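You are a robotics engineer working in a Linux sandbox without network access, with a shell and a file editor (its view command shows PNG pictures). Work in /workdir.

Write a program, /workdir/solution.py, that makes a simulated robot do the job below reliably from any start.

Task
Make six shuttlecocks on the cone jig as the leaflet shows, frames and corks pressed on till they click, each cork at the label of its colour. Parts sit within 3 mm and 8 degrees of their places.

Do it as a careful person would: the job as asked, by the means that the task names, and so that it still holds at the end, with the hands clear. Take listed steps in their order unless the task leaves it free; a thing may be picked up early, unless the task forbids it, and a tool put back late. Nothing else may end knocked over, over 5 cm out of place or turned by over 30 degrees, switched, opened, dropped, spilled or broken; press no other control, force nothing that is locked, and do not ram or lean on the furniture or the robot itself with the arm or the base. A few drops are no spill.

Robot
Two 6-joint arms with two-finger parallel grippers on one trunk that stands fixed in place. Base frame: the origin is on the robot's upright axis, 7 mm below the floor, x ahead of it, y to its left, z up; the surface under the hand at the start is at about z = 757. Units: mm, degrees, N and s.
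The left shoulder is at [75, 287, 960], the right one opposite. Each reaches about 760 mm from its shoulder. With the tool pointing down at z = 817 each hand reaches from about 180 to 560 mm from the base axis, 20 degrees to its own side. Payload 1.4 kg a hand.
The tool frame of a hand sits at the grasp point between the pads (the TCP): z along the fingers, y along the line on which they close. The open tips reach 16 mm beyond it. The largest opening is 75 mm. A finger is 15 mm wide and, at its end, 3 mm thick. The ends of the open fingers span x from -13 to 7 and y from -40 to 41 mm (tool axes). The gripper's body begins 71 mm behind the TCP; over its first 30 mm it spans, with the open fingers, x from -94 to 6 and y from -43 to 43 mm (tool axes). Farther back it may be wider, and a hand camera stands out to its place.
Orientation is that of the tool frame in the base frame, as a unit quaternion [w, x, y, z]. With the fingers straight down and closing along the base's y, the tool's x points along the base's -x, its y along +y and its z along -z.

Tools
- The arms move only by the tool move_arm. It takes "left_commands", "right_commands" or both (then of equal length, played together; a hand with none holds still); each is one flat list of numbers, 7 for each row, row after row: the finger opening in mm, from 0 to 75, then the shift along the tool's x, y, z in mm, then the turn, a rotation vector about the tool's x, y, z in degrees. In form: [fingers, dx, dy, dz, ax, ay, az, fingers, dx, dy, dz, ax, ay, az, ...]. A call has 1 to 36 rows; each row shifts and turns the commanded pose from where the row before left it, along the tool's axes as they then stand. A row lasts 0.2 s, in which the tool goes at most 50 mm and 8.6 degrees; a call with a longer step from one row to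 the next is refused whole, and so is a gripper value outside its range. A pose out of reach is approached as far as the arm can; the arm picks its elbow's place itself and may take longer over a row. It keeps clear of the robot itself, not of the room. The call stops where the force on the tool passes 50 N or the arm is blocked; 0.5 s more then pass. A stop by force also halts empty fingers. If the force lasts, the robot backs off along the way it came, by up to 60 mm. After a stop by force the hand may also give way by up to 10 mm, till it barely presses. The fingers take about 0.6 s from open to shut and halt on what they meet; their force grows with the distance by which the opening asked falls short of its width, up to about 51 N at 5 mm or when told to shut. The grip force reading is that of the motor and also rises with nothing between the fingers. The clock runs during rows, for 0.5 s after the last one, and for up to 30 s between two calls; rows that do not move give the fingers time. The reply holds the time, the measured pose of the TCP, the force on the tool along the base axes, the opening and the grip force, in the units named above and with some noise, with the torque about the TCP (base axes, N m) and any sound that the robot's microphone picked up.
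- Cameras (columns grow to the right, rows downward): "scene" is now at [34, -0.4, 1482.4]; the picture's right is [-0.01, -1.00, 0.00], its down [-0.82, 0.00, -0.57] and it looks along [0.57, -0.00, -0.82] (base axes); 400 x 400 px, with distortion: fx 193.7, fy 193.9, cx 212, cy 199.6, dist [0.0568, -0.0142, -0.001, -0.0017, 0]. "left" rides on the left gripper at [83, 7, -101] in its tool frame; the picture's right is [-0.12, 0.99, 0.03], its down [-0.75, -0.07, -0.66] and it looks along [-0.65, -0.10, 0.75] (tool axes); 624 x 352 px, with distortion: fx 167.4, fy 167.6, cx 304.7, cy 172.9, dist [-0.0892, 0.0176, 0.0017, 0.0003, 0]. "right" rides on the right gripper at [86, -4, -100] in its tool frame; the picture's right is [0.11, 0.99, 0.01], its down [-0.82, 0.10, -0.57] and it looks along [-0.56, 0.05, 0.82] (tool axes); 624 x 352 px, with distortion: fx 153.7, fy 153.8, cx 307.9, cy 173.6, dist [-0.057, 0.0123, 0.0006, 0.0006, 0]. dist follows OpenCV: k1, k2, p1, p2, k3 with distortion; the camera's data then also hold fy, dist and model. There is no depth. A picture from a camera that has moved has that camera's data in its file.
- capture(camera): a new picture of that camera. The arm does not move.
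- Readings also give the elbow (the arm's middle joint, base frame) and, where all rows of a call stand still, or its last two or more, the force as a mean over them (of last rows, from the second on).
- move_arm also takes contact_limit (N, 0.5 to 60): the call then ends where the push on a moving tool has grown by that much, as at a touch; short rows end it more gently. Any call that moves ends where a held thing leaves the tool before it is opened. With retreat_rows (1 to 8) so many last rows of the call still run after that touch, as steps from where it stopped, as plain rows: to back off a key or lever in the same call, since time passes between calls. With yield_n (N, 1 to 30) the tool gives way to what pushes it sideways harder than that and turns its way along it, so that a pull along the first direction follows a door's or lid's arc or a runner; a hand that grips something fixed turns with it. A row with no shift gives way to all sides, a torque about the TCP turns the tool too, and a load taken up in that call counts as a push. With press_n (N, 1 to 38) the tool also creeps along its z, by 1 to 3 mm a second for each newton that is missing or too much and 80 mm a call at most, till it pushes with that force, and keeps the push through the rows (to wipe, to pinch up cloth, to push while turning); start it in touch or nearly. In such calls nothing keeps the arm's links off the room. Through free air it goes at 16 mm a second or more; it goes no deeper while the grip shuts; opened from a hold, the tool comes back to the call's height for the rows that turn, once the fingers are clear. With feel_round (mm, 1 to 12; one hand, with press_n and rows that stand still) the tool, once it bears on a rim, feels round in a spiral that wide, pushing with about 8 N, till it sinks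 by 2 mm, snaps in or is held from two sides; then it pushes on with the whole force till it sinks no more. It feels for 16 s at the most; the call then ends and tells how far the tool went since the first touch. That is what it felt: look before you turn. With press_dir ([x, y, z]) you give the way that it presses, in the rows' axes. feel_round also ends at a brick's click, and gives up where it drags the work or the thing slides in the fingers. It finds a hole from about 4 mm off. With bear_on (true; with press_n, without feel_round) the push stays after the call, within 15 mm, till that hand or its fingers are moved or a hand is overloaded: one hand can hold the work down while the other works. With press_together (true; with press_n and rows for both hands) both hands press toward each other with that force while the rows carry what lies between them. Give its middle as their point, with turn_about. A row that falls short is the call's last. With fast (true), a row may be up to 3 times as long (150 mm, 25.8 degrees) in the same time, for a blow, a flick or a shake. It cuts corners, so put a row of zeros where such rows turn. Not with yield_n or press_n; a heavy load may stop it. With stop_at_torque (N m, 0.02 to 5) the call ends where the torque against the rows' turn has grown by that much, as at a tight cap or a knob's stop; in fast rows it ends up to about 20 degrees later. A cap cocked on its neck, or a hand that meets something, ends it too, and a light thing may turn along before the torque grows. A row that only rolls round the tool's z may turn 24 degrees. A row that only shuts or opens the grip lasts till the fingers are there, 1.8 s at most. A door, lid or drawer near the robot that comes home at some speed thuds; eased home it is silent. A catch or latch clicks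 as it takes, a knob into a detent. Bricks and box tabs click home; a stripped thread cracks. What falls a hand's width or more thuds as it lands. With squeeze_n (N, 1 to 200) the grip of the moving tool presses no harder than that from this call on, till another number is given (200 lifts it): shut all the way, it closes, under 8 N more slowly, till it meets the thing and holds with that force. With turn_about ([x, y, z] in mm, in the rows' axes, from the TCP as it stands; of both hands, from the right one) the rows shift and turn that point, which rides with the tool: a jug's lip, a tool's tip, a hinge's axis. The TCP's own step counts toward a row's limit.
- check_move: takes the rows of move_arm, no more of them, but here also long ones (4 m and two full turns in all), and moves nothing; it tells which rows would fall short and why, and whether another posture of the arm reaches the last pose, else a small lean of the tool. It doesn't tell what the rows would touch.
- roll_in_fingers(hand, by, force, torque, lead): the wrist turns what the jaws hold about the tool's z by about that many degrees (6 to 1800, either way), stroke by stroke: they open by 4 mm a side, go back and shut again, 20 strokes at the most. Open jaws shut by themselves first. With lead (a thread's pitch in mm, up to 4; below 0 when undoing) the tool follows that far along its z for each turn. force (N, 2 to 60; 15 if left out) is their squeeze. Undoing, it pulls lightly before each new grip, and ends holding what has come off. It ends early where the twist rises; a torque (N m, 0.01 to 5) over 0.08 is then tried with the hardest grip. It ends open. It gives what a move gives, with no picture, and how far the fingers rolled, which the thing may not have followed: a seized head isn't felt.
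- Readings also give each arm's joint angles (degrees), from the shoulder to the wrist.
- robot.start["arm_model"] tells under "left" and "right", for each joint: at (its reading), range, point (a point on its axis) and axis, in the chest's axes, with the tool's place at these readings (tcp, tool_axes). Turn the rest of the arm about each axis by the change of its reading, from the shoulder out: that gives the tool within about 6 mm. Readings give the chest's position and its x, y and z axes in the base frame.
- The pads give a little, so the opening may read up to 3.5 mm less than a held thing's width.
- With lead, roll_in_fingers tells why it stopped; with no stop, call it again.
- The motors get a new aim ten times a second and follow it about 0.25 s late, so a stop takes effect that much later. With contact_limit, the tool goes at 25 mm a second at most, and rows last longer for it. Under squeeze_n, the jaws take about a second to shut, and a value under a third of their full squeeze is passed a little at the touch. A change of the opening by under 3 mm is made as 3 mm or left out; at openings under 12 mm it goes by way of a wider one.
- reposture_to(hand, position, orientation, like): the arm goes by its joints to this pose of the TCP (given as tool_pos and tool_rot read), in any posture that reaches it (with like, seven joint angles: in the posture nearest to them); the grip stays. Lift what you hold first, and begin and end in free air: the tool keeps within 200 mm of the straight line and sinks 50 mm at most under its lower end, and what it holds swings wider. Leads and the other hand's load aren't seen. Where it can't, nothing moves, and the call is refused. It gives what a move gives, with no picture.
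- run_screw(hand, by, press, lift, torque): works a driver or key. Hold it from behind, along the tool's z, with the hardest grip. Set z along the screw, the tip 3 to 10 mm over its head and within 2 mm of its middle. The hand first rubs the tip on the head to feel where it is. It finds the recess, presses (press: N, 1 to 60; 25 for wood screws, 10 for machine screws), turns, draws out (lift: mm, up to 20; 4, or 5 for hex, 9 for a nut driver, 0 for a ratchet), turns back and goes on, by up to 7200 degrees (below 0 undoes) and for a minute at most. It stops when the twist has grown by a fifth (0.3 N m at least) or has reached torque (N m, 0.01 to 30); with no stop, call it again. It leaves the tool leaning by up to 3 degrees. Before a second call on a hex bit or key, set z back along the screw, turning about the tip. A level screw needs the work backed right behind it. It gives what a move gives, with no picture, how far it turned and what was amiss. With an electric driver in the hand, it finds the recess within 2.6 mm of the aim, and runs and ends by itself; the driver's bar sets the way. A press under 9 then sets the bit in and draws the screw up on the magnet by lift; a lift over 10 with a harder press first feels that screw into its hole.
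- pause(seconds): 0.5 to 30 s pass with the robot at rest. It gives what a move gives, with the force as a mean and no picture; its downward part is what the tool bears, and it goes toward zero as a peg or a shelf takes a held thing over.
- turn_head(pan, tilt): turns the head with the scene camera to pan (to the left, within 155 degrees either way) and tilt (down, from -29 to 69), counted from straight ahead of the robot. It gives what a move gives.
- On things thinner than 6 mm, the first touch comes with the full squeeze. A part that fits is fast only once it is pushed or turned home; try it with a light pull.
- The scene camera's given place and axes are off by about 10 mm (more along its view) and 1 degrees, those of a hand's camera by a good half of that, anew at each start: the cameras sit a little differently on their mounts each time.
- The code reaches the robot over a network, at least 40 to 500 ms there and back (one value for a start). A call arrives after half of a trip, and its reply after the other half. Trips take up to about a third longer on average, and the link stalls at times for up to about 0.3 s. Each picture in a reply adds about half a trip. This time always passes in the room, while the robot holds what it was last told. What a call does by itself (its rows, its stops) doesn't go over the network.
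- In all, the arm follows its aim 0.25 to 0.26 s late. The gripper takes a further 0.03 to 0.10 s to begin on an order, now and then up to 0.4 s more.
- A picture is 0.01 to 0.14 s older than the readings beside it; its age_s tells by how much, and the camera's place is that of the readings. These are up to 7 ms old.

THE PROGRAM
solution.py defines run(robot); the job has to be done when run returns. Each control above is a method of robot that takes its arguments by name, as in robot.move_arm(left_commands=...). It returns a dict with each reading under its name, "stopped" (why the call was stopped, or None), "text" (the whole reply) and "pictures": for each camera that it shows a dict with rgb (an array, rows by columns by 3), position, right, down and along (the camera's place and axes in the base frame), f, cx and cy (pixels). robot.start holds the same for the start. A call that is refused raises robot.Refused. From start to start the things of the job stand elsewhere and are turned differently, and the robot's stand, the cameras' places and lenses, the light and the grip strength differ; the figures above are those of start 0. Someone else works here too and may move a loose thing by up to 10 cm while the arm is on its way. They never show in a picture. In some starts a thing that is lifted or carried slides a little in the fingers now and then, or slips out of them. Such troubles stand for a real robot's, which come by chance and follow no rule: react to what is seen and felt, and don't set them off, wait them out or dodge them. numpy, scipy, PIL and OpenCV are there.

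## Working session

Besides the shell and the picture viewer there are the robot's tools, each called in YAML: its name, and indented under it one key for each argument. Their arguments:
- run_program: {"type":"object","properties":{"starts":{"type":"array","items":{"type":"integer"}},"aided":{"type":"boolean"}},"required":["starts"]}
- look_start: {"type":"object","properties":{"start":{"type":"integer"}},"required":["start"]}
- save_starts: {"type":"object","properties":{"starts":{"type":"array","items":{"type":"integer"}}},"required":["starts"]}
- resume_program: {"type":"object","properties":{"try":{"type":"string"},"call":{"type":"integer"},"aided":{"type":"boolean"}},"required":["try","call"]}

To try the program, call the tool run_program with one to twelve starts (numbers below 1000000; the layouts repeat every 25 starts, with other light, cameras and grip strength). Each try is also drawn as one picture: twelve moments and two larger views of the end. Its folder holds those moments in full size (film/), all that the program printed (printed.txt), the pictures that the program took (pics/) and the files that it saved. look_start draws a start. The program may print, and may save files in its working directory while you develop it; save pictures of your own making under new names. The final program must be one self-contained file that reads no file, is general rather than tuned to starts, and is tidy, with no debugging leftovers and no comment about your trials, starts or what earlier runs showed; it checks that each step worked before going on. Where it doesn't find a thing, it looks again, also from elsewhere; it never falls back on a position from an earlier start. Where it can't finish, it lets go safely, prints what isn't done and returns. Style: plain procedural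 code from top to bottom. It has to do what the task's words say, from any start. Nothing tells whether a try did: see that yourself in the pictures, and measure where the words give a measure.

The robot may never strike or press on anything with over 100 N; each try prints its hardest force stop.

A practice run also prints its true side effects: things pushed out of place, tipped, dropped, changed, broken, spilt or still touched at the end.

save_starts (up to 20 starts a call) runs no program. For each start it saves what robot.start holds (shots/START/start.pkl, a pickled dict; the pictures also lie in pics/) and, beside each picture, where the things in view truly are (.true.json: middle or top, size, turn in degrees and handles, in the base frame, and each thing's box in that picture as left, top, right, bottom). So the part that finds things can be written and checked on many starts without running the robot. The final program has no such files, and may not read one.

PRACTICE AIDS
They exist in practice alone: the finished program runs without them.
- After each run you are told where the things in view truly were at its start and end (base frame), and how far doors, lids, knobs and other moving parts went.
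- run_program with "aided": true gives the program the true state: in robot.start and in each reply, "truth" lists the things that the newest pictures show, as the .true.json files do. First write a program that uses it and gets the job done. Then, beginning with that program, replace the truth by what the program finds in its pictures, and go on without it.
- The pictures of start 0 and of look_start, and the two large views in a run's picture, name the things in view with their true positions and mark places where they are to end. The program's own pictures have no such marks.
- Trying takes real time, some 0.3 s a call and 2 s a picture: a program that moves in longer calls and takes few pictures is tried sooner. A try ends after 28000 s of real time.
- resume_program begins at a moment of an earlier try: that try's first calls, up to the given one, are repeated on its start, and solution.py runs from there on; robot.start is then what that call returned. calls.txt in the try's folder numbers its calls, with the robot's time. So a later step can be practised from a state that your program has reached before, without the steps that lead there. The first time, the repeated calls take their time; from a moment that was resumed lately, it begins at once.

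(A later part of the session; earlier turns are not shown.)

```bash
cd /workdir && cat src/p3_vision.py src/p4_map.py
```

```text
# ---------------------------------------------------------------- matching models with pictures

def make_lens(picture):
    matrix = np.array([[picture['f'], 0, picture['cx']],
                       [0, picture.get('fy', picture['f']), picture['cy']], [0, 0, 1.]])
    dist = np.array(picture.get('dist', np.zeros(5)), float)
    rows, columns = picture['rgb'].shape[:2]
    grid = np.stack(np.meshgrid(np.arange(columns), np.arange(rows)), -1).astype(float)
    flat = cv2.undistortPointsIter(grid.reshape(-1, 1, 2), matrix, dist, None, None, (3, 60, 1e-9))
    rays = np.dstack([flat.reshape(rows, columns, 2), np.ones((rows, columns))])
    rays /= np.linalg.norm(rays, axis=2, keepdims=True)
    return SimpleNamespace(matrix=matrix, dist=dist, rays=rays.astype(np.float32),
                           size=np.array([columns, rows]), f=picture['f'])


def pixel(lens, points):
    """Column and row of points given in the camera's frame."""
    z = np.maximum(points[..., 2], np.hypot(points[..., 0], points[..., 1]) / 3.3 + 1e-6)
    x, y = points[..., 0] / z, points[..., 1] / z
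    k1, k2, p1, p2, k3 = lens.dist
    r2 = np.minimum(x * x + y * y, 7.)
    gain = 1 + r2 * (k1 + r2 * (k2 + r2 * k3))
    bent = np.stack([x * gain + 2 * p1 * x * y + p2 * (r2 + 2 * x * x),
                     y * gain + p1 * (r2 + 2 * y * y) + 2 * p2 * x * y], -1)
    return bent * np.diag(lens.matrix)[:2] + lens.matrix[:2, 2]


def ray(lens, uv):
    return unit(cv2.getRectSubPix(lens.rays, (1, 1), (float(uv[0]), float(uv[1])))[0, 0].astype(float))


def shape_of(kind):
    """A kind's layers, with heights counted from its mark."""
    return [(form, r0, h0 - MARK[kind], r1, h1 - MARK[kind], side, top)
            for form, r0, h0, r1, h1, side, top in LAYERS[kind]]


def stack_shape(level):
    """The layers of the first parts of a shuttlecock, with heights from the crown's mark."""
    rise = {kind: SEATED[kind] - SEATED['crown'] - MARK['crown'] for kind in KINDS}
    return [(form, r0, h0 + rise[kind], r1, h1 + rise[kind], side, top)
            for kind in KINDS[:level] for form, r0, h0, r1, h1, side, top in LAYERS[kind]]


def outline(lens, shape, centre, axes):
    """Pixels whose hull encloses a shape; centre and axes are in the camera's frame."""
    rings = [ring for layer in shape for ring in (layer[1:3], layer[3:5])]
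    if shape[-1][0] == 'dome':
        radius, height = rings[-1]
        rings += [(radius * np.cos(a), height + radius * np.sin(a)) for a in (.5, 1., 1.5)]
    a = np.linspace(0, 2 * np.pi, 16, endpoint=False)
    points = np.vstack([np.c_[r * np.cos(a), r * np.sin(a), a * 0 + h] for r, h in rings])
    if shape[0][0] == 'label':
        points[:, 0] = np.clip(points[:, 0], -LABEL_HALF[0], LABEL_HALF[0])
    return pixel(lens, centre + S.x[SCALE] * points @ axes.T)


def window(lens, pixels, margin):
    low = np.clip(np.floor(pixels.min(0) - margin).astype(int), 0, lens.size)
    high = np.clip(np.ceil(pixels.max(0) + margin + 1).astype(int), 0, lens.size)
    return slice(low[1], high[1]), slice(low[0], high[0])


def hide(free, pixels, margin=2):
    hull = cv2.convexHull(np.round(pixels).astype(np.int32))
    cv2.fillConvexPoly(free, hull, 0)
    cv2.polylines(free, [hull], True, 0, 2 * margin + 1)


def inside(distance):
    """Share of each pixel in which a signed distance is below zero."""
    slope = np.hypot(*np.gradient(distance))
    return np.clip(.5 - distance / np.maximum(slope, 1e-6), 0, 1)


def draw(shape, rays, centre, axes):
    """The faces of a shape as [coverage, usual brightness, shading terms]."""
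    eye = (-(centre @ axes) / S.x[SCALE]).astype(np.float32)
    rays = rays @ axes.astype(np.float32)
    dx, dy, dz = np.moveaxis(rays, 2, 0)
    if shape[0][0] == 'label':
        x, y = eye[0] - dx * eye[2] / np.minimum(dz, -.02), eye[1] - dy * eye[2] / np.minimum(dz, -.02)
        label, text = (inside(x - a) * inside(-x - a) * inside(np.abs(y) - b) for a, b in (LABEL_HALF, TEXT_HALF))
        return [[label - text, 1., [y / LABEL_HALF[1]]], [text, .7, [y / LABEL_HALF[1]]]]
    level, steep = np.hypot(dx, dy) + 1e-6, np.maximum(np.abs(dz), .06)
    miss = np.abs(eye[0] * dy - eye[1] * dx) / level
    nearest = eye[2] - dz * (eye[0] * dx + eye[1] * dy) / level ** 2
    slant, above = (level / steep) ** 2, eye[2] > 0
    across = unit(np.float32([eye[1], -eye[0], 0]))

    def circle(r, h):
        return inside(np.hypot(miss, (h - nearest) * level / steep) - r)

    def offsets(r, h):
        start = eye - np.float32([0, 0, h])
        offset = (start - rays * (rays @ start)[..., None]) / r
        return offset @ across, offset @ np.cross(unit(start), across)

    layers = []
    for form, r0, h0, r1, h1, side, top in shape if above else shape[::-1]:
        taper = (r1 - r0) / (h1 - h0)
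        h = np.clip(nearest + taper * miss / np.sqrt(slant * np.maximum(slant - taper ** 2, 1e-12)), h0, h1)
        cover = circle(r0 + taper * (h - h0), h)
        u, v = np.clip(offsets((r0 + r1) / 2, h1 if form == 'dome' else (h0 + h1) / 2), -1.5, 1.5)
        if form == 'well':
            cover = circle(r1, h1)
            through = np.minimum(cover, circle(r0, h0))
            new = [[cover - through, side, [u]], [through, top, [v]]]
        elif form == 'ring':
            cover = np.maximum(cover - np.minimum(circle(RING_BORE, h0), circle(RING_BORE, h1)), 0)
            new = [[cover, side, [u, v]]]
        elif form == 'ribs':
            new = [[cover * (1 - layers[-1][0][0]), side, [u * u]]]
            cover = 0
        elif form == 'dome':
            cover = np.maximum(cover, inside(np.hypot(u, v) - 1) * inside(v - .15))
            new = [[cover, side, [u, v, np.sqrt(np.maximum(1.05 - u * u - v * v, .05))]]]
        elif form == 'skirt':
            new = [[cover, side, [u, v, u * u]]]
        else:
            lid = np.minimum(circle(r1, h1) if above else circle(r0, h0), cover)
            new = [[cover - lid, side, [u]], [lid, top, [u, v]]]
        for face in sum(layers, []):
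            face[0] = face[0] * (1 - cover)
        layers.append(new)
    return sum(layers if above else layers[::-1], [])


def template(faces):
    return blur(sum(cover * grey for cover, grey, _ in faces).astype(np.float32), .8)


def shading_terms(faces):
    return np.dstack([cover * term for cover, _, terms in faces for term in [1] + terms]).astype(np.float32)


def detail(image, sigma):
    return image - blur(image, sigma)


def free_detail(image, free):
    """The fine detail of the free pixels, untouched by what covers the others."""
    mask = free.astype(np.float32)
    return (image - blur(image * mask[..., None], 2.5) / (blur(mask, 2.5)[..., None] + 1e-6)) * mask[..., None]


def match_map(view, shape, centre, axes, radius):
    """Correlation of the drawn shape with the picture, for shifts of up to radius pixels."""
    rows, columns = window(view.lens, outline(view.lens, shape, centre, axes), 3)
    rays = view.lens.rays[rows, columns]
    if min(rays.shape[:2]) < 6:
        return np.zeros((2 * radius + 1, 2 * radius + 1), np.float32)
    image = view.vivid if shape[0][0] == 'label' else view.bright
    padded = cv2.copyMakeBorder(image, radius, radius, radius, radius, cv2.BORDER_CONSTANT)
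    area = padded[rows.start:rows.stop + 2 * radius, columns.start:columns.stop + 2 * radius]
    return cv2.matchTemplate(area, detail(template(draw(shape, rays, centre, axes)), 4), cv2.TM_CCOEFF_NORMED)


def search(view, shape, centre, axes, radius):
    """The centre, moved across the picture to where the shape matches best."""
    scores = match_map(view, shape, centre, axes, radius)
    dv, du = np.mgrid[-radius:radius + 1, -radius:radius + 1]
    best = np.argmax(scores - .1 * (du ** 2 + dv ** 2) / radius ** 2)
    return ray(view.lens, pixel(view.lens, centre) + [du.flat[best], dv.flat[best]]) * length(centre)


def fit(view, free, shape, centre, axes, freedoms=3):
    """Fits a shape to the picture to a fraction of a pixel, each face with a colour of its own.

    The freedoms are, in this order: two across the picture, the distance, and two of tilt.
    Gives its centre and axes in the camera's frame, their covariance, and the share of the
    picture's detail that the shape explains; or None if too little of it is in free view.
    """
    lens, distance = view.lens, length(centre)
    area = window(lens, outline(lens, shape, centre, axes), 5)
    rays = lens.rays[area]
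    if min(rays.shape[:2]) < 8:
        return None
    data = free_detail((view.chroma if shape[0][0] == 'label' else view.rgb)[area], free[area])
    crisp = draw(shape, rays, centre, axes)[shape[0][0] == 'skirt':]
    near = cv2.dilate((sum(face[0] for face in crisp) > .3).astype(np.uint8), disc_kernel(3)) > 0
    used = near & (free[area] > 0)
    if used.sum() < max(30, .45 * near.sum()):
        return None
    along = centre / distance
    across = unit(np.cross([0, 1, 0], along))
    steps = np.zeros((5, 6))
    steps[:3, :3] = np.array([across * .2 / lens.f, np.cross(along, across) * .2 / lens.f, along * .01]) * distance
    steps[3:, 3:] = .01 * axes.T[:2]
    steps, leash = steps[:freedoms], 1 / np.array([15., 15., 3., 15., 15.])[:freedoms] ** 2
    wanted, weight, total = data[used], np.ones(used.sum()), np.zeros(len(steps))
    for _ in range(2 + 2 * freedoms):
        terms = shading_terms(draw(shape, rays, centre, axes))
        basis = free_detail(blur(terms, .7), free[area])[used].astype(float)
        for _ in range(2):
            weighted = basis * weight[:, None]
            solver = np.linalg.solve(weighted.T @ basis + .02 * np.eye(basis.shape[1]), weighted.T)
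            colours = solver @ wanted
            rest = wanted - basis @ colours
            energy = np.zeros(used.shape, np.float32)
            energy[used] = (rest ** 2).sum(1)
            energy = blur(energy, 1.)[used]
            weight = 1 / (1 + energy / (4 * np.median(energy) + 1e-6))
        slopes = []
        for step in steps:
            change = shading_terms(draw(shape, rays, centre + step[:3], rot(step[3:]) @ axes)) - terms
            slope = free_detail(blur(change @ colours.astype(np.float32), .7), free[area])[used]
            slopes.append(slope - basis @ (solver @ slope))
        slopes = np.array(slopes)
        noise = 10 * weight @ (rest ** 2).sum(1) / weight.sum() + 1e-6
        information = np.einsum('n,knc,lnc->kl', weight, slopes, slopes) / noise
        pull = np.einsum('n,knc,nc->k', weight, slopes, rest) / noise
        move = np.linalg.solve(information + np.diag(leash), pull - leash * total)
        move *= min(1, 5 / (np.abs(move).max() + 1e-9))
        total += move
        centre, axes = centre + move @ steps[:, :3], rot(move @ steps[:, 3:]) @ axes
        if np.abs(move).max() < .1:
            break
    score = 1 - (rest ** 2).sum() / ((wanted ** 2).sum() + 1e-6)
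    spread = steps.T @ np.linalg.inv(information + 1e-4 * np.eye(len(steps))) @ steps
    sideways = .15 ** 2 + (.15 * distance / lens.f) ** 2
    spread[:3, :3] += sideways * np.eye(3) + (.008 * distance / max(score, .2)) ** 2 * np.outer(along, along)
    return SimpleNamespace(centre=centre, axes=axes, spread=spread, score=score)


def recognised(shape, match):
    """Whether a fit is good enough; close up, feathers and print show that the models lack."""
    return bool(match) and match.score > min(.5, length(match.centre) / (19 * shape[0][1]))


def pattern_of(rgb, mask):
    return unit(np.tanh(10 * free_detail(np.log(np.maximum(blur(rgb, .6), 0) + 12), mask)).ravel())


def take_imprint(view, shape, centre, axes):
    """How a part in the fingers looks, and the points in the camera's frame that its pixels show."""
    area = window(view.lens, outline(view.lens, shape, centre, axes), 2)
    faces = draw([layer for layer in shape if layer[0] != 'ribs'], view.lens.rays[area], centre, axes)
    mask = (sum(face[0] for face in faces) > .3).astype(np.uint8)
    mask = cv2.dilate(mask, disc_kernel(int(shape[0][0] == 'ring'))) * free_pixels(view)[area]
    return SimpleNamespace(points=view.lens.rays[area] * (length(centre) - 8), mask=mask,
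                           pattern=pattern_of(view.rgb[area], mask))


def likeness_to(imprint, view, shift):
    """How well a picture shows the part of an imprint, shifted in the camera's frame."""
    pixels = pixel(view.lens, imprint.points + shift).astype(np.float32)
    return imprint.pattern @ pattern_of(cv2.remap(view.rgb, pixels, None, cv2.INTER_CUBIC), imprint.mask)


def finger_corners(hand, opening):
    """The outline of both fingers in the tool frame."""
    signs = np.array([[SIDE[hand]], [-SIDE[hand]]])
    return np.stack([FINGERS[..., 0], signs * (FINGERS[..., 1] + opening / 2), FINGERS[..., 2]], -1)


def mount_of(hand, error):
    place, axes = S.mount[hand]
    return place + error[:3], rot(error[3:]) @ axes


def finger_edges(hand, opening, error):
    """Pixels along the fingers' outline and their outward normals, for a given mount error."""
    points, ways = [], []
    for corners in finger_corners(hand, opening):
        for a, b, count in zip(corners, corners[1:], (4, 10, 5, 2, 4, 10)):
            points.append(a + np.outer(np.arange(1, count + 1) / (count + 1), b - a))
            ways.append(np.tile((b - a) * np.sign(corners[0, 1]), (count, 1)))
    place, axes = mount_of(hand, error)
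    points, ways = np.vstack(points) - place, np.vstack(ways)
    pixels = pixel(S.lens[hand], points @ axes)
    along = pixel(S.lens[hand], (points + .01 * ways) @ axes) - pixels
    return pixels, along[:, ::-1] * [-1, 1] / np.linalg.norm(along, axis=1, keepdims=True)


def rise_across(image, pixels, normals, shifts):
    def sample(extra):
        spots = pixels[:, None] + normals[:, None] * (shifts + extra)[:, None]
        return ndimage.map_coordinates(image, [spots[..., 1], spots[..., 0]], order=1, mode='nearest')
    return sample(.7) - sample(-.7)


def find_mount(hand, views):
    """The error of the hand camera's given mount, from where it sees the open fingers."""
    opening = views[0].opening
    images = [blur(view.rgb[..., 1], .6) for view in views]
    coarse = np.log(blur(np.mean(images, 0), 2.) + 10)
    span = np.arange(-16., 17., 2.)
    guesses = [np.array([x, y, z, 0, 0, 0]) for x in span for y in span for z in span]
    error = max(guesses, key=lambda guess: np.minimum(
        rise_across(coarse, *finger_edges(hand, opening, guess), np.zeros(1)), .2).sum())
    sigma = np.array([6., 6., 6., .008, .008, .008])
    for reach in (5., 4., 3., 2., 2., 2.):
        pixels, normals = finger_edges(hand, opening, error)
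        shifts = np.arange(-reach, reach + .01, .1)
        rises = np.vstack([rise_across(image, pixels, normals, shifts) for image in images])
        rises = ndimage.gaussian_filter1d(rises, 3, axis=1)
        found = shifts[rises.argmax(1)]
        weight = ((rises.max(1) > 6) & (np.abs(found) < reach - .05)) / (.01 * reach ** 3 + found ** 2)
        slopes = np.stack([((finger_edges(hand, opening, error + step)[0] - pixels) * normals).sum(1)
                           for step in np.diag(sigma * .01)], 1) * 100
        slopes = np.tile(slopes, (len(images), 1))
        weighted = .25 * slopes.T * weight
        error = error + sigma * np.linalg.solve(weighted @ slopes + np.eye(6), weighted @ found - error / sigma)
    return error


def free_pixels(view):
    """Mask of the pixels that the gripper doesn't cover."""
    free = np.zeros(view.rgb.shape[:2], np.uint8)
    free[2:-2, 2:-2] = 1
    if view.camera in HANDS:
        place, axes = mount_of(view.camera, S.x[ARM[view.camera]][MOUNT])
        for corners in finger_corners(view.camera, view.opening):
            pixels = pixel(view.lens, (np.vstack([corners, corners[-1] - [15, 0, 25]]) - place) @ axes)
            hide(free, pixels[2:])
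            hide(free, pixels[[0, 1, 2, 6, 7]])
        body = np.array([[x, y, z] for x in (-60, 6) for y in (-45, 45) for z in (-68, -130)])
        hide(free, pixel(view.lens, (body - place) @ axes))
    return free


# ---------------------------------------------------------------- the map

def prior_spread():
    arm = np.r_[14, 7, 6, np.radians([.4, 1.2, 1.]), np.radians([1, .8, .8, 3.5, 3, 3]),
                np.radians([.25, .3, .3]), .5, .35, .4, np.radians([.2, .2, .2]), play_spread()]
    sigma = np.r_[.06, 12, 20, 20, .1, 8, 8, 15, np.radians([1, 1, 1]), arm, arm, [.6] * 12, [30] * 36]
    return np.diag(sigma ** 2)


def play_spread():
    return np.radians([.12, .07, .07, .12, .12, .15])


def begin(robot):
    S.robot, S.reply = robot, robot.start
    S.P = prior_spread()
    S.x = np.zeros(len(S.P))
    S.x[[SCALE, TABLE]] = 1., 750.
    S.lens, S.mount = {}, {}
    S.held = S.busy = S.leaflet = S.wall = S.table_edge = None
    S.opening = {hand: 75. for hand in HANDS}
    S.aim, S.clicks = {hand: read_pose(hand, S.reply) for hand in HANDS}, 0
    S.label_hues = {column: np.zeros(3) for column in CONE_COLUMNS}
    S.last_joints = {hand: np.zeros(6) for hand in HANDS}
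    spots = (slice(at, at + 2) for at in range(FIRST_SPOT, len(S.x), 2))
    S.seats = [SimpleNamespace(row=row, column=column, level=0, failures=0, spot=next(spots))
               for row in CONE_ROWS for column in CONE_COLUMNS]
    S.parts = [SimpleNamespace(kind=kind, state='lost', hue=np.zeros(3), misses=0, failures=0, spot=next(spots))
               for kind in KINDS for _ in S.seats]
    for hand in HANDS:
        S.x[ARM[hand]][SAG] = np.radians([.4, .2, .4])
        picture = robot.start['pictures'][hand]
        place, axes = read_pose(hand, robot.start)
        S.mount[hand] = axes.T @ (picture['position'] - place), axes.T @ camera_axes(picture)


def camera_axes(picture):
    return np.array([picture['right'], picture['down'], picture['along']], float).T


def capture(camera):
    picture = S.robot.capture(camera=camera)['pictures'][camera]
    if camera not in S.lens:
        S.lens[camera] = make_lens(picture)
    rgb = np.asarray(picture['rgb'], np.float32)
    chroma = rgb - rgb.mean(2, keepdims=True)
    view = SimpleNamespace(camera=camera, lens=S.lens[camera], rgb=rgb, chroma=chroma,
                           bright=detail(rgb[..., 0], 4), vivid=detail(np.linalg.norm(chroma, axis=2), 4),
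                           place=np.array(picture['position'], float), axes=camera_axes(picture))
    if camera in HANDS:
        view.joints, view.opening = read_joints(camera, S.reply), S.reply[camera + '_opening']
    return view


def camera_pose(x, view):
    """Where the camera truly was, in the table frame."""
    if view.camera == 'scene':
        return view.place + x[SCENE][:3] - x[TABLE] * UP, rot(x[SCENE][3:]) @ view.axes
    hand = view.camera
    axes = view.axes @ S.mount[hand][1].T
    place, axes = corrected(x, hand, view.joints, view.place - axes @ S.mount[hand][0], axes)
    offset, turn = mount_of(hand, x[ARM[hand]][MOUNT])
    return place + axes @ offset, axes @ turn


def on_level(view, uv, height):
    """The point at a height over the table that a pixel shows."""
    eye, axes = camera_pose(S.x, view)
    way = axes @ ray(view.lens, uv)
    return eye + way * (height - eye[2]) / min(way[2], -.01)


def on_jig(x, point):
    return np.r_[x[JIG][:2], 0] + rot([0, 0, x[JIG][2]]) @ point * x[SCALE]


def seat_place(x, seat, height):
    return on_jig(x, [seat.row, seat.column, height]) + np.r_[x[seat.spot], 0] * (seat.level > 0)


def part_place(x, part, height=0.):
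    return np.r_[x[part.spot], height * x[SCALE]]


def standing_parts():
    return [part for part in S.parts if part.state == 'standing']


def landmarks():
    """Everything in the map that a picture can be matched with."""
    marks = [SimpleNamespace(part=part, seat=None, shape=shape_of(part.kind), height=MARK[part.kind])
             for part in standing_parts()]
    for seat in S.seats:
        shape, height = shape_of('cone'), PLATE_TOP + MARK['cone']
        if seat.level:
            shape, height = stack_shape(seat.level), SEATED['crown'] + MARK['crown']
        marks.append(SimpleNamespace(part=None, seat=seat, shape=shape, height=height))
    return marks + [SimpleNamespace(part=None, seat=None, shape=shape_of('label'), column=column)
                    for column in CONE_COLUMNS]


def mark_places(x, marks):
    return np.array([part_place(x, mark.part, mark.height) if mark.part
                     else seat_place(x, mark.seat, mark.height) if mark.seat
                     else on_jig(x, [LABEL_ROW, mark.column, PLATE_TOP]) for mark in marks])


def expected(x, view, marks):
    """Where marks lie in the camera's frame, and how that changes with the state."""
    eye, axes = camera_pose(x, view)
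    places = mark_places(x, marks)
    centres = (places - eye) @ axes
    slopes = np.zeros((len(marks), 3, len(x)))
    own = range(len(x))[ARM.get(view.camera, SCENE)]
    for i in [*range(JIG.stop), *own]:
        moved = x.copy()
        moved[i] += 1e-5
        if i in own or i == TABLE:
            new_eye, new_axes = camera_pose(moved, view)
            slopes[..., i] = ((places - new_eye) @ new_axes - centres) * 1e5
        else:
            slopes[..., i] = (mark_places(moved, marks) - places) @ axes * 1e5
    for slope, mark in zip(slopes, marks):
        if mark.part or (mark.seat and mark.seat.level):
            slope[:, (mark.part or mark.seat).spot] = axes[:2].T
    return centres, slopes


def loosen(indices, sigma, keep=0.):
    """Forgets (all but the share keep of) what is known about some entries of the state."""
    S.P[indices, :] *= keep
    S.P[:, indices] *= keep
    S.P[indices, indices] += np.diag(np.ones(indices.stop - indices.start) * sigma ** 2 * (1 - keep ** 2))


def update(view, marks):
    """Robust Kalman update with the fitted marks; gives those that agree with the rest."""
    if not marks:
        return []
    seen = np.array([mark.fit.centre for mark in marks]) / S.x[SCALE]
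    whiten = np.array([np.linalg.inv(np.linalg.cholesky(mark.fit.spread[:3, :3])) for mark in marks])
    x, weight = S.x, np.ones(len(marks))
    for _ in range(3):
        centres, slopes = expected(x, view, marks)
        slopes[..., SCALE] -= seen
        slopes = (whiten @ slopes).reshape(-1, len(x))
        news = np.einsum('nij,nj->ni', whiten, seen * x[SCALE] - centres).ravel() + slopes @ (x - S.x)
        shared = slopes @ S.P
        for _ in range(5):
            gain = np.linalg.solve(shared @ slopes.T + np.diag(np.repeat(1 / weight, 3)), shared).T
            misfit = ((news - slopes @ (gain @ news)).reshape(-1, 3) ** 2).sum(1)
            weight = 1 / (1 + misfit / 5)
        x = S.x + gain @ news
    S.x, S.P = x, S.P - gain @ shared
    S.P = (S.P + S.P.T) / 2
    return [mark for mark, value in zip(marks, misfit) if value < 25]


def best_turn(view, marks):
    """The turn of the camera that lines all marks up with the picture at once."""
    span = np.radians(np.arange(-12, 12.1, .75))
    turns = Rotation.from_rotvec(np.stack(np.meshgrid(span, span, span), -1).reshape(-1, 3)).as_matrix()
    votes = np.zeros(len(turns))
    for mark in marks:
        scores = np.maximum(match_map(view, mark.shape, mark.centre, mark.axes, 60), 0) ** 3
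        shift = pixel(view.lens, turns @ mark.centre) - pixel(view.lens, mark.centre)
        u, v = np.clip(np.round(shift).astype(int) + 60, 0, 120).T
        votes += blur(cv2.dilate(scores, disc_kernel(4)), 1.5)[v, u]
    return turns[np.argmax(votes)]


def match_marks(view, free):
    """Fits the marks that are in clear view, the nearest first; gives those that were tried."""
    marks, free = landmarks(), free.copy()
    axes = camera_pose(S.x, view)[1].T @ rot([0, 0, S.x[JIG][2]])
    for mark, centre, slope in zip(marks, *expected(S.x, view, marks)):
        across = np.cross(unit(centre), slope.T).T
        mark.centre, mark.axes, mark.fit = centre, axes, None
        mark.doubt = np.sqrt(np.trace(across @ S.P @ across.T)) * view.lens.f / length(centre)
        mark.clear = (length(centre) < (480 if view.camera in HANDS else 1500)
                      and (unit(centre) @ axes[:, 2] < -.17 or mark.shape[-1][0] == 'dome' and length(centre) < 220)
                      and np.all(np.abs(pixel(view.lens, centre) - view.lens.size / 2) < view.lens.size / 2 - 8))
    marks = sorted((mark for mark in marks if mark.centre[2] > .2 * length(mark.centre)),
                   key=lambda mark: length(mark.centre))
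    clear = [mark for mark in marks if mark.clear]
    adrift = len(clear) >= 4 and min(mark.doubt for mark in clear) > 4 and view.camera in HANDS
    turn = best_turn(view, clear) if adrift else np.eye(3)
    for mark in marks:
        centre, mark.axes = turn @ mark.centre, turn @ mark.axes
        if mark.clear:
            radius = 8 if adrift else int(np.clip(3 * mark.doubt + 1, 3, min(24, 22 * view.lens.f / length(centre))))
            mark.fit = fit(view, free, mark.shape, search(view, mark.shape, centre, mark.axes, radius), mark.axes)
            if mark.fit and length(pixel(view.lens, mark.fit.centre) - pixel(view.lens, centre)) > 2:
                mark.fit = max(mark.fit, fit(view, free, mark.shape, centre, mark.axes) or mark.fit,
                               key=lambda match: match.score)
        mark.found = recognised(mark.shape, mark.fit)
        if mark.found:
            centre = mark.fit.centre
            if mark.part and mark.part.kind == 'cork' or mark.shape[0][0] == 'label':
                mark.hue = hue_of(view, free, mark.shape, centre, mark.axes)
        if mark.shape[0][0] != 'label':
            hide(free, outline(view.lens, mark.shape, centre, mark.axes), 1)
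    return [mark for mark in marks if mark.fit]


def observe(view, free=None):
    """Matches the map with a picture and updates it; gives the marks that were recognised."""
    free = free_pixels(view) if free is None else free
    if view.camera in HANDS:
        hand = view.camera
        keep = np.exp(-length(view.joints - S.last_joints[hand]) / .3) * .8
        play = slice(ARM[hand].start + PLAY.start, ARM[hand].stop)
        S.x[play] *= keep
        loosen(play, play_spread(), keep)
        S.last_joints[hand] = view.joints
    marks = match_marks(view, free)
    if view.camera in HANDS and len(marks) > 2 and np.mean([mark.found for mark in marks]) < .5:
        loosen(play, 8 * play_spread())
        marks = match_marks(view, free)
    agreed = update(view, [mark for mark in marks if mark.found])
    for mark in marks:
        if mark.part and length(mark.centre) < 350:
            mark.part.misses += 1
    for mark in agreed:
        if mark.part:
            mark.part.misses = 0
            mark.part.hue = mark.part.hue + getattr(mark, 'hue', 0)
        elif not mark.seat:
            S.label_hues[mark.column] += mark.hue
    for part, other in combinations(standing_parts(), 2):
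        if part.kind == other.kind and length(S.x[part.spot] - S.x[other.spot]) < RADIUS[part.kind]:
            other.state = 'lost'
    return agreed


def hue_of(view, free, shape, centre, axes):
    """Votes for red, green and blue from a cork's stripe or a label, more for a better view."""
    area = window(view.lens, outline(view.lens, shape, centre, axes), 5)
    faces = draw(shape, view.lens.rays[area], centre, axes)
    first, last = (np.maximum(blur(face[0], .7) - .5, 0) ** 2 * free[area] for face in (faces[0], faces[-1]))
    if min(first.sum(), last.sum()) < .05:
        return np.zeros(3)
    colour = np.tensordot(first, view.rgb[area], 2) / first.sum()
    if shape[0][0] != 'label':
        colour = colour * last.sum() / np.tensordot(last, view.rgb[area] + 1, 2)
    return (colour / colour.mean() - 1) * first.sum()


def colour_of(hue):
    return COLOURS[np.argmax(hue)] if length(hue) > .1 else None
```

```bash
cd /workdir && cat src/p5_scene.py src/p6_move.py src/p7_plan.py
```

```text
# ---------------------------------------------------------------- overview from the head camera

def table_points(view, height):
    """For every pixel, the point at this height over the table that it shows."""
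    eye, axes = camera_pose(S.x, view)
    ways = view.lens.rays @ axes.T
    return eye[:2] + ways[..., :2] * (height - eye[2]) / np.minimum(ways[..., 2:], -.01)


def split_table(view):
    """Masks of the bare green table and of its whole top, and the table's colour."""
    x, y = np.moveaxis(table_points(view, 0.), -1, 0)
    smooth = blur(view.rgb, .8) + 1
    colour = np.median(smooth[(x > 280) & (x < 700) & (y > -550) & (y < 350)], 0)
    greenness = np.log(smooth[..., 1] ** 2 / smooth[..., 0] / smooth[..., 2])
    bare = (greenness > .55 * np.log(colour[1] ** 2 / colour[0] / colour[2])) & (smooth[..., 1] > .2 * colour[1])
    blobs, _ = ndimage.label(ndimage.binary_opening(bare, iterations=2))
    largest = blobs == np.argmax(np.bincount(blobs.ravel())[1:]) + 1
    top = np.zeros(bare.shape, np.uint8)
    cv2.fillConvexPoly(top, cv2.convexHull(cv2.findNonZero(largest.astype(np.uint8))), 1)
    return bare & (top > 0), top > 0, colour


def find_jig(view):
    """Finds the dark plate on the table and enters its place, turn and scale in the map."""
    bare, top, colour = split_table(view)
    dark = top & ~bare & (blur(view.rgb[..., 1], .8) < .8 * colour[1])
    dark = ndimage.binary_fill_holes(ndimage.binary_closing(ndimage.binary_opening(dark), iterations=2))
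    blobs, count = ndimage.label(dark)
    points, best = table_points(view, PLATE_TOP), .5
    for blob in range(1, count + 1):
        corners = cv2.boxPoints(cv2.minAreaRect(points[blobs == blob].astype(np.float32)))
        short, long = sorted((corners[1] - corners[0], corners[2] - corners[1]), key=length)
        sizes = np.array([length(short), length(long)]) / (2 * PLATE_HALF) + 1e-6
        if np.abs(np.log(sizes)).sum() < best:
            best = np.abs(np.log(sizes)).sum()
            turn = -np.arctan(long[0] / (long[1] + 1e-9))
            S.x[SCALE] = np.clip(sizes[1], .88, 1.12)
            S.x[JIG] = np.r_[corners.mean(0) - rot([0, 0, turn])[:2, :2] @ PLATE_MIDDLE, turn]
    return best < .5


def on_leaflet(along, height):
    return S.leaflet.foot + S.leaflet.axes @ [height * np.tan(LEAFLET_LEAN), along, height]


def find_leaflet(view, bare, pale):
    """Notes the foot line and the width of the standing leaflet."""
    blobs, count = ndimage.label(ndimage.binary_opening(ndimage.binary_fill_holes(pale), np.ones((3, 25))))
    sheet = blobs == np.argmax(np.bincount(blobs.ravel(), minlength=2)[1:]) + 1
    columns = np.flatnonzero(sheet.any(0))
    foot = table_points(view, 0.)[len(sheet) - 1 - np.argmax(sheet[::-1, columns], 0), columns]
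    pairs = [(a, b) for a in foot[::4] for b in foot[::4] if a[1] - b[1] > 150]
    if not pairs:
        return
    foot = foot[max((np.abs((foot - a) @ unit((b - a)[::-1] * [1, -1])) < 7 for a, b in pairs), key=np.sum)]
    slope = np.polyfit(foot[:, 1], foot[:, 0], 1)[0]
    S.leaflet = SimpleNamespace(foot=np.r_[foot.mean(0), 0], axes=rot([0, 0, -np.arctan(slope)]))
    eye, axes = camera_pose(S.x, view)
    steps, ends = np.arange(150, 270, 2), []
    for side in (1, -1):
        points = np.array([[on_leaflet(side * along, height) for height in range(6, 110, 4)] for along in steps])
        green = cv2.remap(bare.astype(np.float32), pixel(view.lens, (points - eye) @ axes).astype(np.float32),
                          None, cv2.INTER_LINEAR).mean(1)
        ends.append(side * steps[np.argmin(np.cumsum(np.minimum(green, .6) - .15))])
    S.leaflet.foot, S.leaflet.half_width = on_leaflet(np.mean(ends), 0), (ends[0] - ends[1]) / 2


def find_surroundings(view):
    """Notes the table's edge, the wall along its left side, and the leaflet."""
    bare, top, colour = split_table(view)
    points = table_points(view, 0.)
    S.table_edge = cv2.convexHull(points[top].astype(np.float32))
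    edge = np.array([points[row, np.argmax(top[row])] for row in range(len(top)) if top[row].any()])
    edge = edge[(edge[:, 0] > 330) & (edge[:, 0] < 750)]
    S.wall = np.polyfit(edge[:, 0], edge[:, 1], 1)
    find_leaflet(view, bare, top & ~bare & (blur(view.rgb[..., 0], .6) > 1.25 * colour[0]))


def whiteness(view):
    """How much paler than the bare table each pixel is; zero off the table and on the fixtures."""
    bare, top, colour = split_table(view)
    red = view.rgb[..., 0]
    ground = blur(red * bare, 5) / (blur(bare.astype(np.float32), 5) + 1e-3)
    ratio = colour[0] / colour[1]
    greyness = cv2.dilate(blur(red - ratio * view.rgb[..., 1], .8), disc_kernel(1)) / (1 - ratio)
    pale = np.minimum(red - ground, 1.5 * greyness) / np.sqrt(np.maximum(ground, 10) * colour[0])
    free = cv2.erode(top.astype(np.uint8), disc_kernel(1))
    eye, axes = camera_pose(S.x, view)
    plate = [on_jig(S.x, np.r_[PLATE_MIDDLE + PLATE_HALF * [a, b], PLATE_TOP]) for a in (-1, 1) for b in (-1, 1)]
    hide(free, pixel(view.lens, (plate - eye) @ axes), 0)
    for mark in landmarks():
        if mark.seat:
            hide(free, outline(view.lens, mark.shape, (mark_places(S.x, [mark])[0] - eye) @ axes, axes.T), 1)
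    if S.leaflet:
        sheet = [on_leaflet(side * S.leaflet.half_width, height) for side in (-1, 1) for height in (0, 290)]
        hide(free, pixel(view.lens, (sheet - eye) @ axes), 1)
    return (np.maximum(pale, 0) * free).astype(np.float32)


def spot_parts(view, pale):
    """Explains the pale blobs of a picture as standing parts; gives (likeness, kind, place)."""
    eye, axes = camera_pose(S.x, view)
    pale, spotted = pale.copy(), []
    for _ in range(40):
        _, peak, _, uv = cv2.minMaxLoc(blur(pale, 2.5))
        if peak < .12:
            break
        padded, options = cv2.copyMakeBorder(pale, 6, 6, 6, 6, cv2.BORDER_CONSTANT), []
        for kind in KINDS:
            shape = shape_of(kind)
            centre = (np.r_[on_level(view, uv, HEIGHT[kind] / 2)[:2], MARK[kind] * S.x[SCALE]] - eye) @ axes
            rows, columns = window(view.lens, outline(view.lens, shape, centre, axes.T), 3)
            model = template(draw(shape, view.lens.rays[rows, columns], centre, axes.T))
            area = padded[rows.start:rows.stop + 12, columns.start:columns.stop + 12]
            _, likeness, _, shift = cv2.minMaxLoc(cv2.matchTemplate(area, model, cv2.TM_CCOEFF_NORMED))
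            gain = cv2.matchTemplate(area, model, cv2.TM_CCORR)[shift[1], shift[0]] / length(model)
            shift = np.array(shift) - 6
            place = on_level(view, pixel(view.lens, centre) + shift, MARK[kind] * S.x[SCALE])
            options.append((gain * likeness, likeness, kind, place, outline(view.lens, shape, centre, axes.T) + shift))
        _, likeness, kind, place, pixels = max(options, key=lambda option: option[0])
        spotted.append((likeness, kind, place))
        hide(pale, pixels, 1)
        cv2.circle(pale, uv, 2, 0, -1)
    return sorted(spotted, key=lambda spot: -spot[0])


def enter(part, place, sigma):
    """Enters a part in the map as standing at this place."""
    part.state, part.misses = 'standing', 0
    S.x[part.spot] = place[:2]
    loosen(part.spot, sigma)


# ---------------------------------------------------------------- moving

def command(hand, aims, step=40., **options):
    """Leads the commanded pose through aims in the base frame; tells whether it got there."""
    rows = []
    place, axes = S.aim[hand]
    for goal, goal_axes in aims:
        count = int(max(length(goal - place) / step, np.degrees(length(turn_of(axes.T @ goal_axes))) / 8)) + 1
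        for left in range(count, 0, -1):
            shift = np.round((goal - place) @ axes / left, 1)  # the robot rounds rows like this
            turn = np.round(np.degrees(turn_of(axes.T @ goal_axes)) / left, 2)
            rows.append([S.opening[hand], *shift, *turn])
            place, axes = place + axes @ shift, axes @ rot(np.radians(turn))
    S.aim[hand] = place, axes
    for first in range(0, len(rows), 36):
        numbers = np.ravel(rows[first:first + 36]).tolist()
        S.reply = S.robot.move_arm(**{hand + '_commands': numbers}, **options)
        S.clicks += any(sound in S.reply['text'].partition('heard')[2] for sound in ('snap', 'click'))
        if S.reply['stopped'] or 'out of reach' in S.reply['text']:
            S.aim[hand] = read_pose(hand, S.reply)
            return False
    return True


def shiver(hand, q, count=14):
    """A dying shake about the joint angles q, which takes the friction's slack out of the joints."""
    return [forward(hand, q + SHIVER * (-1) ** i * share) for i, share in enumerate(np.linspace(1, 0, count))]


def move(hand, *poses, step=40., fine=False):
    """Moves through poses in the table frame, in free air."""
    aims = [as_read(hand, *pose) for pose in poses]
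    arrived = command(hand, aims + (shiver(hand, inverse(hand, *aims[-1])[0]) if fine else aims[-1:]), step)
    if fine:
        (place, axes), (read_place, read_axes) = S.aim[hand], read_pose(hand, S.reply)
        gain = np.clip(length(read_place - place) / 8, .4, 1)
        S.aim[hand] = place + gain * (read_place - place), rot(gain * turn_of(read_axes @ axes.T)) @ axes
    return arrived


def glide(hand, way):
    """Aims that shift the tool on a straight line, each joint led by what its friction holds back."""
    place, axes = S.aim[hand]
    shares = np.linspace(0, 1, int(length(way) / 2.5) + 2)
    angles = np.array([inverse(hand, place + share * way, axes)[0] for share in shares])
    lead = FRICTION * np.tanh((angles[1] - angles[0]) / np.radians(.05))
    return [forward(hand, q + lead) for q in angles[1:]]


def strain(hand, q, point, force):
    """How far each soft joint has to be commanded past q to exert a force at a point of the tool."""
    place, axes = forward(hand, q)
    return force @ jacobian(hand, q, place + axes @ point)[:3] / STIFFNESS


def touch_down(hand, pose, point):
    """Lowers the tool toward a pose till a point of it rests lightly on what is there."""
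    q = joints_for(hand, *pose)[0]
    command(hand, glide(hand, forward(hand, q)[0] - S.aim[hand][0]) + shiver(hand, q + strain(hand, q, point, -1.1 * UP), 10))


def set_opening(hand, opening, **options):
    S.opening[hand] = float(opening)
    command(hand, [S.aim[hand]] * 3, **options)


def shut(hand, squeeze):
    """Closes the fingers gently, and only then squeezes."""
    for force in (10., squeeze):
        set_opening(hand, 0., squeeze_n=force)


# ---------------------------------------------------------------- planning

def raised(pose, height):
    return pose[0] + height * UP, pose[1]


def tilt_of(axes):
    return np.degrees(np.arctan2(-axes[2, 0], -axes[2, 2]))


def yaw_of(axes):
    return np.degrees(np.arctan2(-axes[0, 1], axes[1, 1]))


def stack_top(seat):
    if not seat.level:
        return PLATE_TOP + MARK['cone']
    return SEATED[KINDS[seat.level - 1]] + HEIGHT[KINDS[seat.level - 1]]


def posts(ignore=()):
    """What stands on the table and the jig, as rows of x, y, foot radius, top radius, height."""
    rows = [[*S.x[part.spot], RADIUS[part.kind], max(.62 * RADIUS[part.kind], 11.), HEIGHT[part.kind]]
            for part in standing_parts() if not any(part is other for other in ignore)]
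    rows += [[*seat_place(S.x, seat, 0.)[:2], 35., 18., stack_top(seat)] for seat in S.seats
             if not any(seat is other for other in ignore)]
    return np.array(rows) * np.r_[1, 1, [S.x[SCALE]] * 3]


def room_around(points, ignore=()):
    """How far points are from the parts, the jig, the leaflet, the wall and the robot's deck."""
    x, y, z = points.T
    px, py, foot, top, height = posts(ignore).T[..., None]
    beside = np.hypot(x - px, y - py) - foot + (foot - top) * np.clip(z / height, 0, 1)
    gaps = [np.hypot(np.maximum(beside, 0), np.maximum(z - height, 0)).min(0)]
    on_plate = (points - on_jig(S.x, np.r_[PLATE_MIDDLE, 0])) @ rot([0, 0, S.x[JIG][2]])
    gaps.append((np.abs(on_plate) - np.r_[PLATE_HALF, PLATE_TOP] * S.x[SCALE]).max(1))
    gaps.append(np.polyval(S.wall, x) + 25 - y)
    gaps.append(np.maximum(x - 160, z - 100))
    if S.leaflet:
        behind, along, _ = ((points - S.leaflet.foot) @ S.leaflet.axes).T
        gaps.append(np.max([z * np.sin(LEAFLET_LEAN) - behind * np.cos(LEAFLET_LEAN), behind - 220,
                            np.abs(along) - S.leaflet.half_width], 0) - 4)
    return np.min(gaps, 0)


def camera_ball(hand):
    place, axes = mount_of(hand, S.x[ARM[hand]][MOUNT])
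    return np.r_[place - 6 * axes[:, 2], 12.]


def hand_balls(hand, opening):
    """Balls that stand for the gripper and its camera: x, y, z in the tool frame, and radius."""
    finger = [(0, 1.5, 12, 2), (3, 4, -12, 4), (-28, 2, -12, 3), (-50, 3, -39, 3), (-4, 15, -52, 10)]
    body = [(x, 43, z, 2) for x in (-94, -44, 6) for z in (-71, -110, -160)]
    half = np.vstack([np.add(finger, [0, opening / 2, 0, 0]), body])
    camera = camera_ball(hand)
    return np.vstack([half, half * [1, -1, 1, 1], [(6, 0, -71, 2), (45, 0, -120, 12)],
                      camera + np.outer([-8, 0, 8], [0, 1, 0, 0])])


def clearance(hand, pose, opening, ignore=()):
    balls = hand_balls(hand, opening)
    return (room_around(pose[0] + balls[:, :3] @ pose[1].T, ignore) - balls[:, 3]).min()


def grip_pose(hand, kind, foot, tilt, yaw):
    """The tool's pose for holding an upright part; higher if the camera would meet the table."""
    axes = tool_axes(yaw, tilt)
    ahead = np.interp(tilt, [0, 10, 20, 32, 45, 55], [7, 5, 3, 1.5, .3, -.5])
    tips = foot + TIP_HEIGHT[kind] * S.x[SCALE] * UP - ahead * rot([0, 0, np.radians(yaw)])[:, 0]
    pose = tips - axes @ TIP_CORNER, axes
    return raised(pose, np.clip(-camera_height(hand, pose), 0, TIP_RISE[kind] * S.x[SCALE]))


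def camera_height(hand, pose):
    ball = camera_ball(hand)
    return pose[0][2] + pose[1][2] @ ball[:3] - ball[3]


def best_yaw(hand, kind, foot, tilt, ignore):
    """The cost and the yaw of the best way to hold a part here with this tilt."""
    best = np.inf, 0.
    for swing in (0, 15, -15, 30, -30, 50, -50, 70, -70):
        cost = abs(swing) * (.03 + tilt / 300)
        if cost >= best[0]:
            break
        yaw = bearing(hand, foot) + swing
        pose = grip_pose(hand, kind, foot, tilt, yaw)
        spare = min(spare_reach(hand, *raised(pose, height)) for height in (0, 20))
        if spare < 2:
            if spare > -100 and not swing:
                break
            continue
        room = clearance(hand, pose, OPEN_WIDTH[kind] * S.x[SCALE], ignore)
        if room > 4 and camera_height(hand, pose) > -4:
            best = min(best, (cost + .7 * max(16 - room, 0) + .5 * max(16 - spare, 0), yaw))
    return best


def ways_to(kind, foot, ignore, most_tilt=90.):
    """For each hand and tilt that can hold a part here: the cost and the yaw."""
    ways = {}
    for hand in HANDS:
        distance = length((foot - shoulder(hand))[:2])
        for tilt in TILTS:
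            if tilt <= most_tilt and distance < 520 + 4.5 * tilt:
                cost, yaw = best_yaw(hand, kind, foot, tilt, ignore)
                if cost < np.inf:
                    ways[hand, tilt] = cost + (tilt - 14) ** 2 / 60, yaw
    return ways


def ways_to_part(part):
    return ways_to(part.kind, part_place(S.x, part), [part])


def ways_to_seat(seat):
    kind = KINDS[seat.level]
    ways = ways_to(kind, seat_place(S.x, seat, SEATED[kind]), [seat], 52.)
    least = min((tilt for _, tilt in ways), default=0)
    return {key: way for key, way in ways.items() if key[1] <= max(32, least + 4)}


def suits(part, seat):
    return part.kind != 'cork' or colour_of(part.hue) == colour_of(S.label_hues[seat.column])


def choose(parts, seats):
    """Shares the parts out to the seats; gives the first part, its seat, and the ways to both."""
    picks, drops = [ways_to_part(part) for part in parts], [ways_to_seat(seat) for seat in seats]
    costs = np.full((len(parts), len(seats)), 1e4)
    for i, j in np.ndindex(costs.shape):
        if suits(parts[i], seats[j]):
            direct = [picks[i][key][0] + drops[j][key][0] for key in picks[i] if key in drops[j]]
            costs[i, j] = min(direct + [60. if picks[i] else 300.]) + 100 * (parts[i].failures + seats[j].failures)
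    i, j = min(zip(*linear_sum_assignment(costs)), key=lambda pair: costs[pair] - seats[pair[1]].row)
    return (parts[i], seats[j], picks[i], drops[j]) if costs[i, j] < 1e4 else None


def free_spot(hand, tilt, part, taker):
    """A bare place where this hand can set a part down and the taker can get it easily."""
    grid = np.array([[x, y, 5.] for x in range(260, 620, 20) for y in range(-420, 361, 20)
                     if cv2.pointPolygonTest(S.table_edge, (x, y), True) > RADIUS[part.kind] + 35])
    room = room_around(grid, [part]) - RADIUS[part.kind]
    awkward = sum(np.maximum(np.abs(np.linalg.norm((grid - shoulder(who))[:, :2], axis=1) - 400) - 70, 0)
                  for who in (hand, taker))
    costs = awkward / 8 + np.maximum(60 - room, 0) / 4 + np.linalg.norm(grid[:, :2] - S.x[part.spot], axis=1) / 60
    options = []
    for index in [index for index in np.argsort(costs) if room[index] > 15][:120]:
        if options and costs[index] > min(options)[0]:
            break
        foot = grid[index] * [1, 1, 0]
        cost, yaw = best_yaw(hand, part.kind, foot, tilt, [part])
        cost += min(best_yaw(taker, part.kind, foot, lean, [part])[0] for lean in (20, 32))
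        options.append((costs[index] + cost, index, yaw))
    cost, index, yaw = min(options, default=(np.inf, 0, 0))
    return (grid[index] * [1, 1, 0], yaw) if cost < np.inf else None


def aloft(hand, place, yaw, tilt):
    """A pose over a place, high enough to pass over everything and leaning as its reach needs."""
    for lean in np.arange(tilt, tilt + 45, 3):
        axes = tool_axes(yaw, lean)
        below = max(18., -camera_height(hand, (np.zeros(3), axes)), -axes[2] @ S.held.foot if S.held else 0)
        pose = np.r_[place[:2], max(place[2], posts()[:, 4].max() + below + 22)], axes
        if spare_reach(hand, *pose) > 4:
            return pose
        if lean > max(tilt, 30):
            place = place + 10 * unit(np.r_[(shoulder(hand) - place)[:2], 0])
    return pose


def route(hand, goal):
    """Poses that lead up, over everything and round the leaflet, and down to the goal."""
    def polar(pose):
        swing = bearing(hand, pose[0])
        return np.array([length((pose[0] - shoulder(hand))[:2]), swing, pose[0][2],
                         (yaw_of(pose[1]) - swing + 180) % 360 - 180, tilt_of(pose[1])])

    start, end = polar(tool_pose(hand)), polar(goal)
    count = int(max(np.abs(end - start) / [35, 4, 35, 6, 6])) + 2
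    poses = []
    for index, (radius, swing, height, yaw, tilt) in enumerate(np.linspace(start, end, count)):
        for back in range(0, 200 if 0 < index < count - 1 else 1, 15):
            place = shoulder(hand) * [1, 1, 0] + rot([0, 0, np.radians(swing)]) @ [radius - back, 0, height]
            pose = aloft(hand, place, swing + yaw, tilt)
            if clearance(hand, pose, 60.) > 12 or radius - back < 350:
                break
        poses.append(pose)
    return poses + [goal]
```

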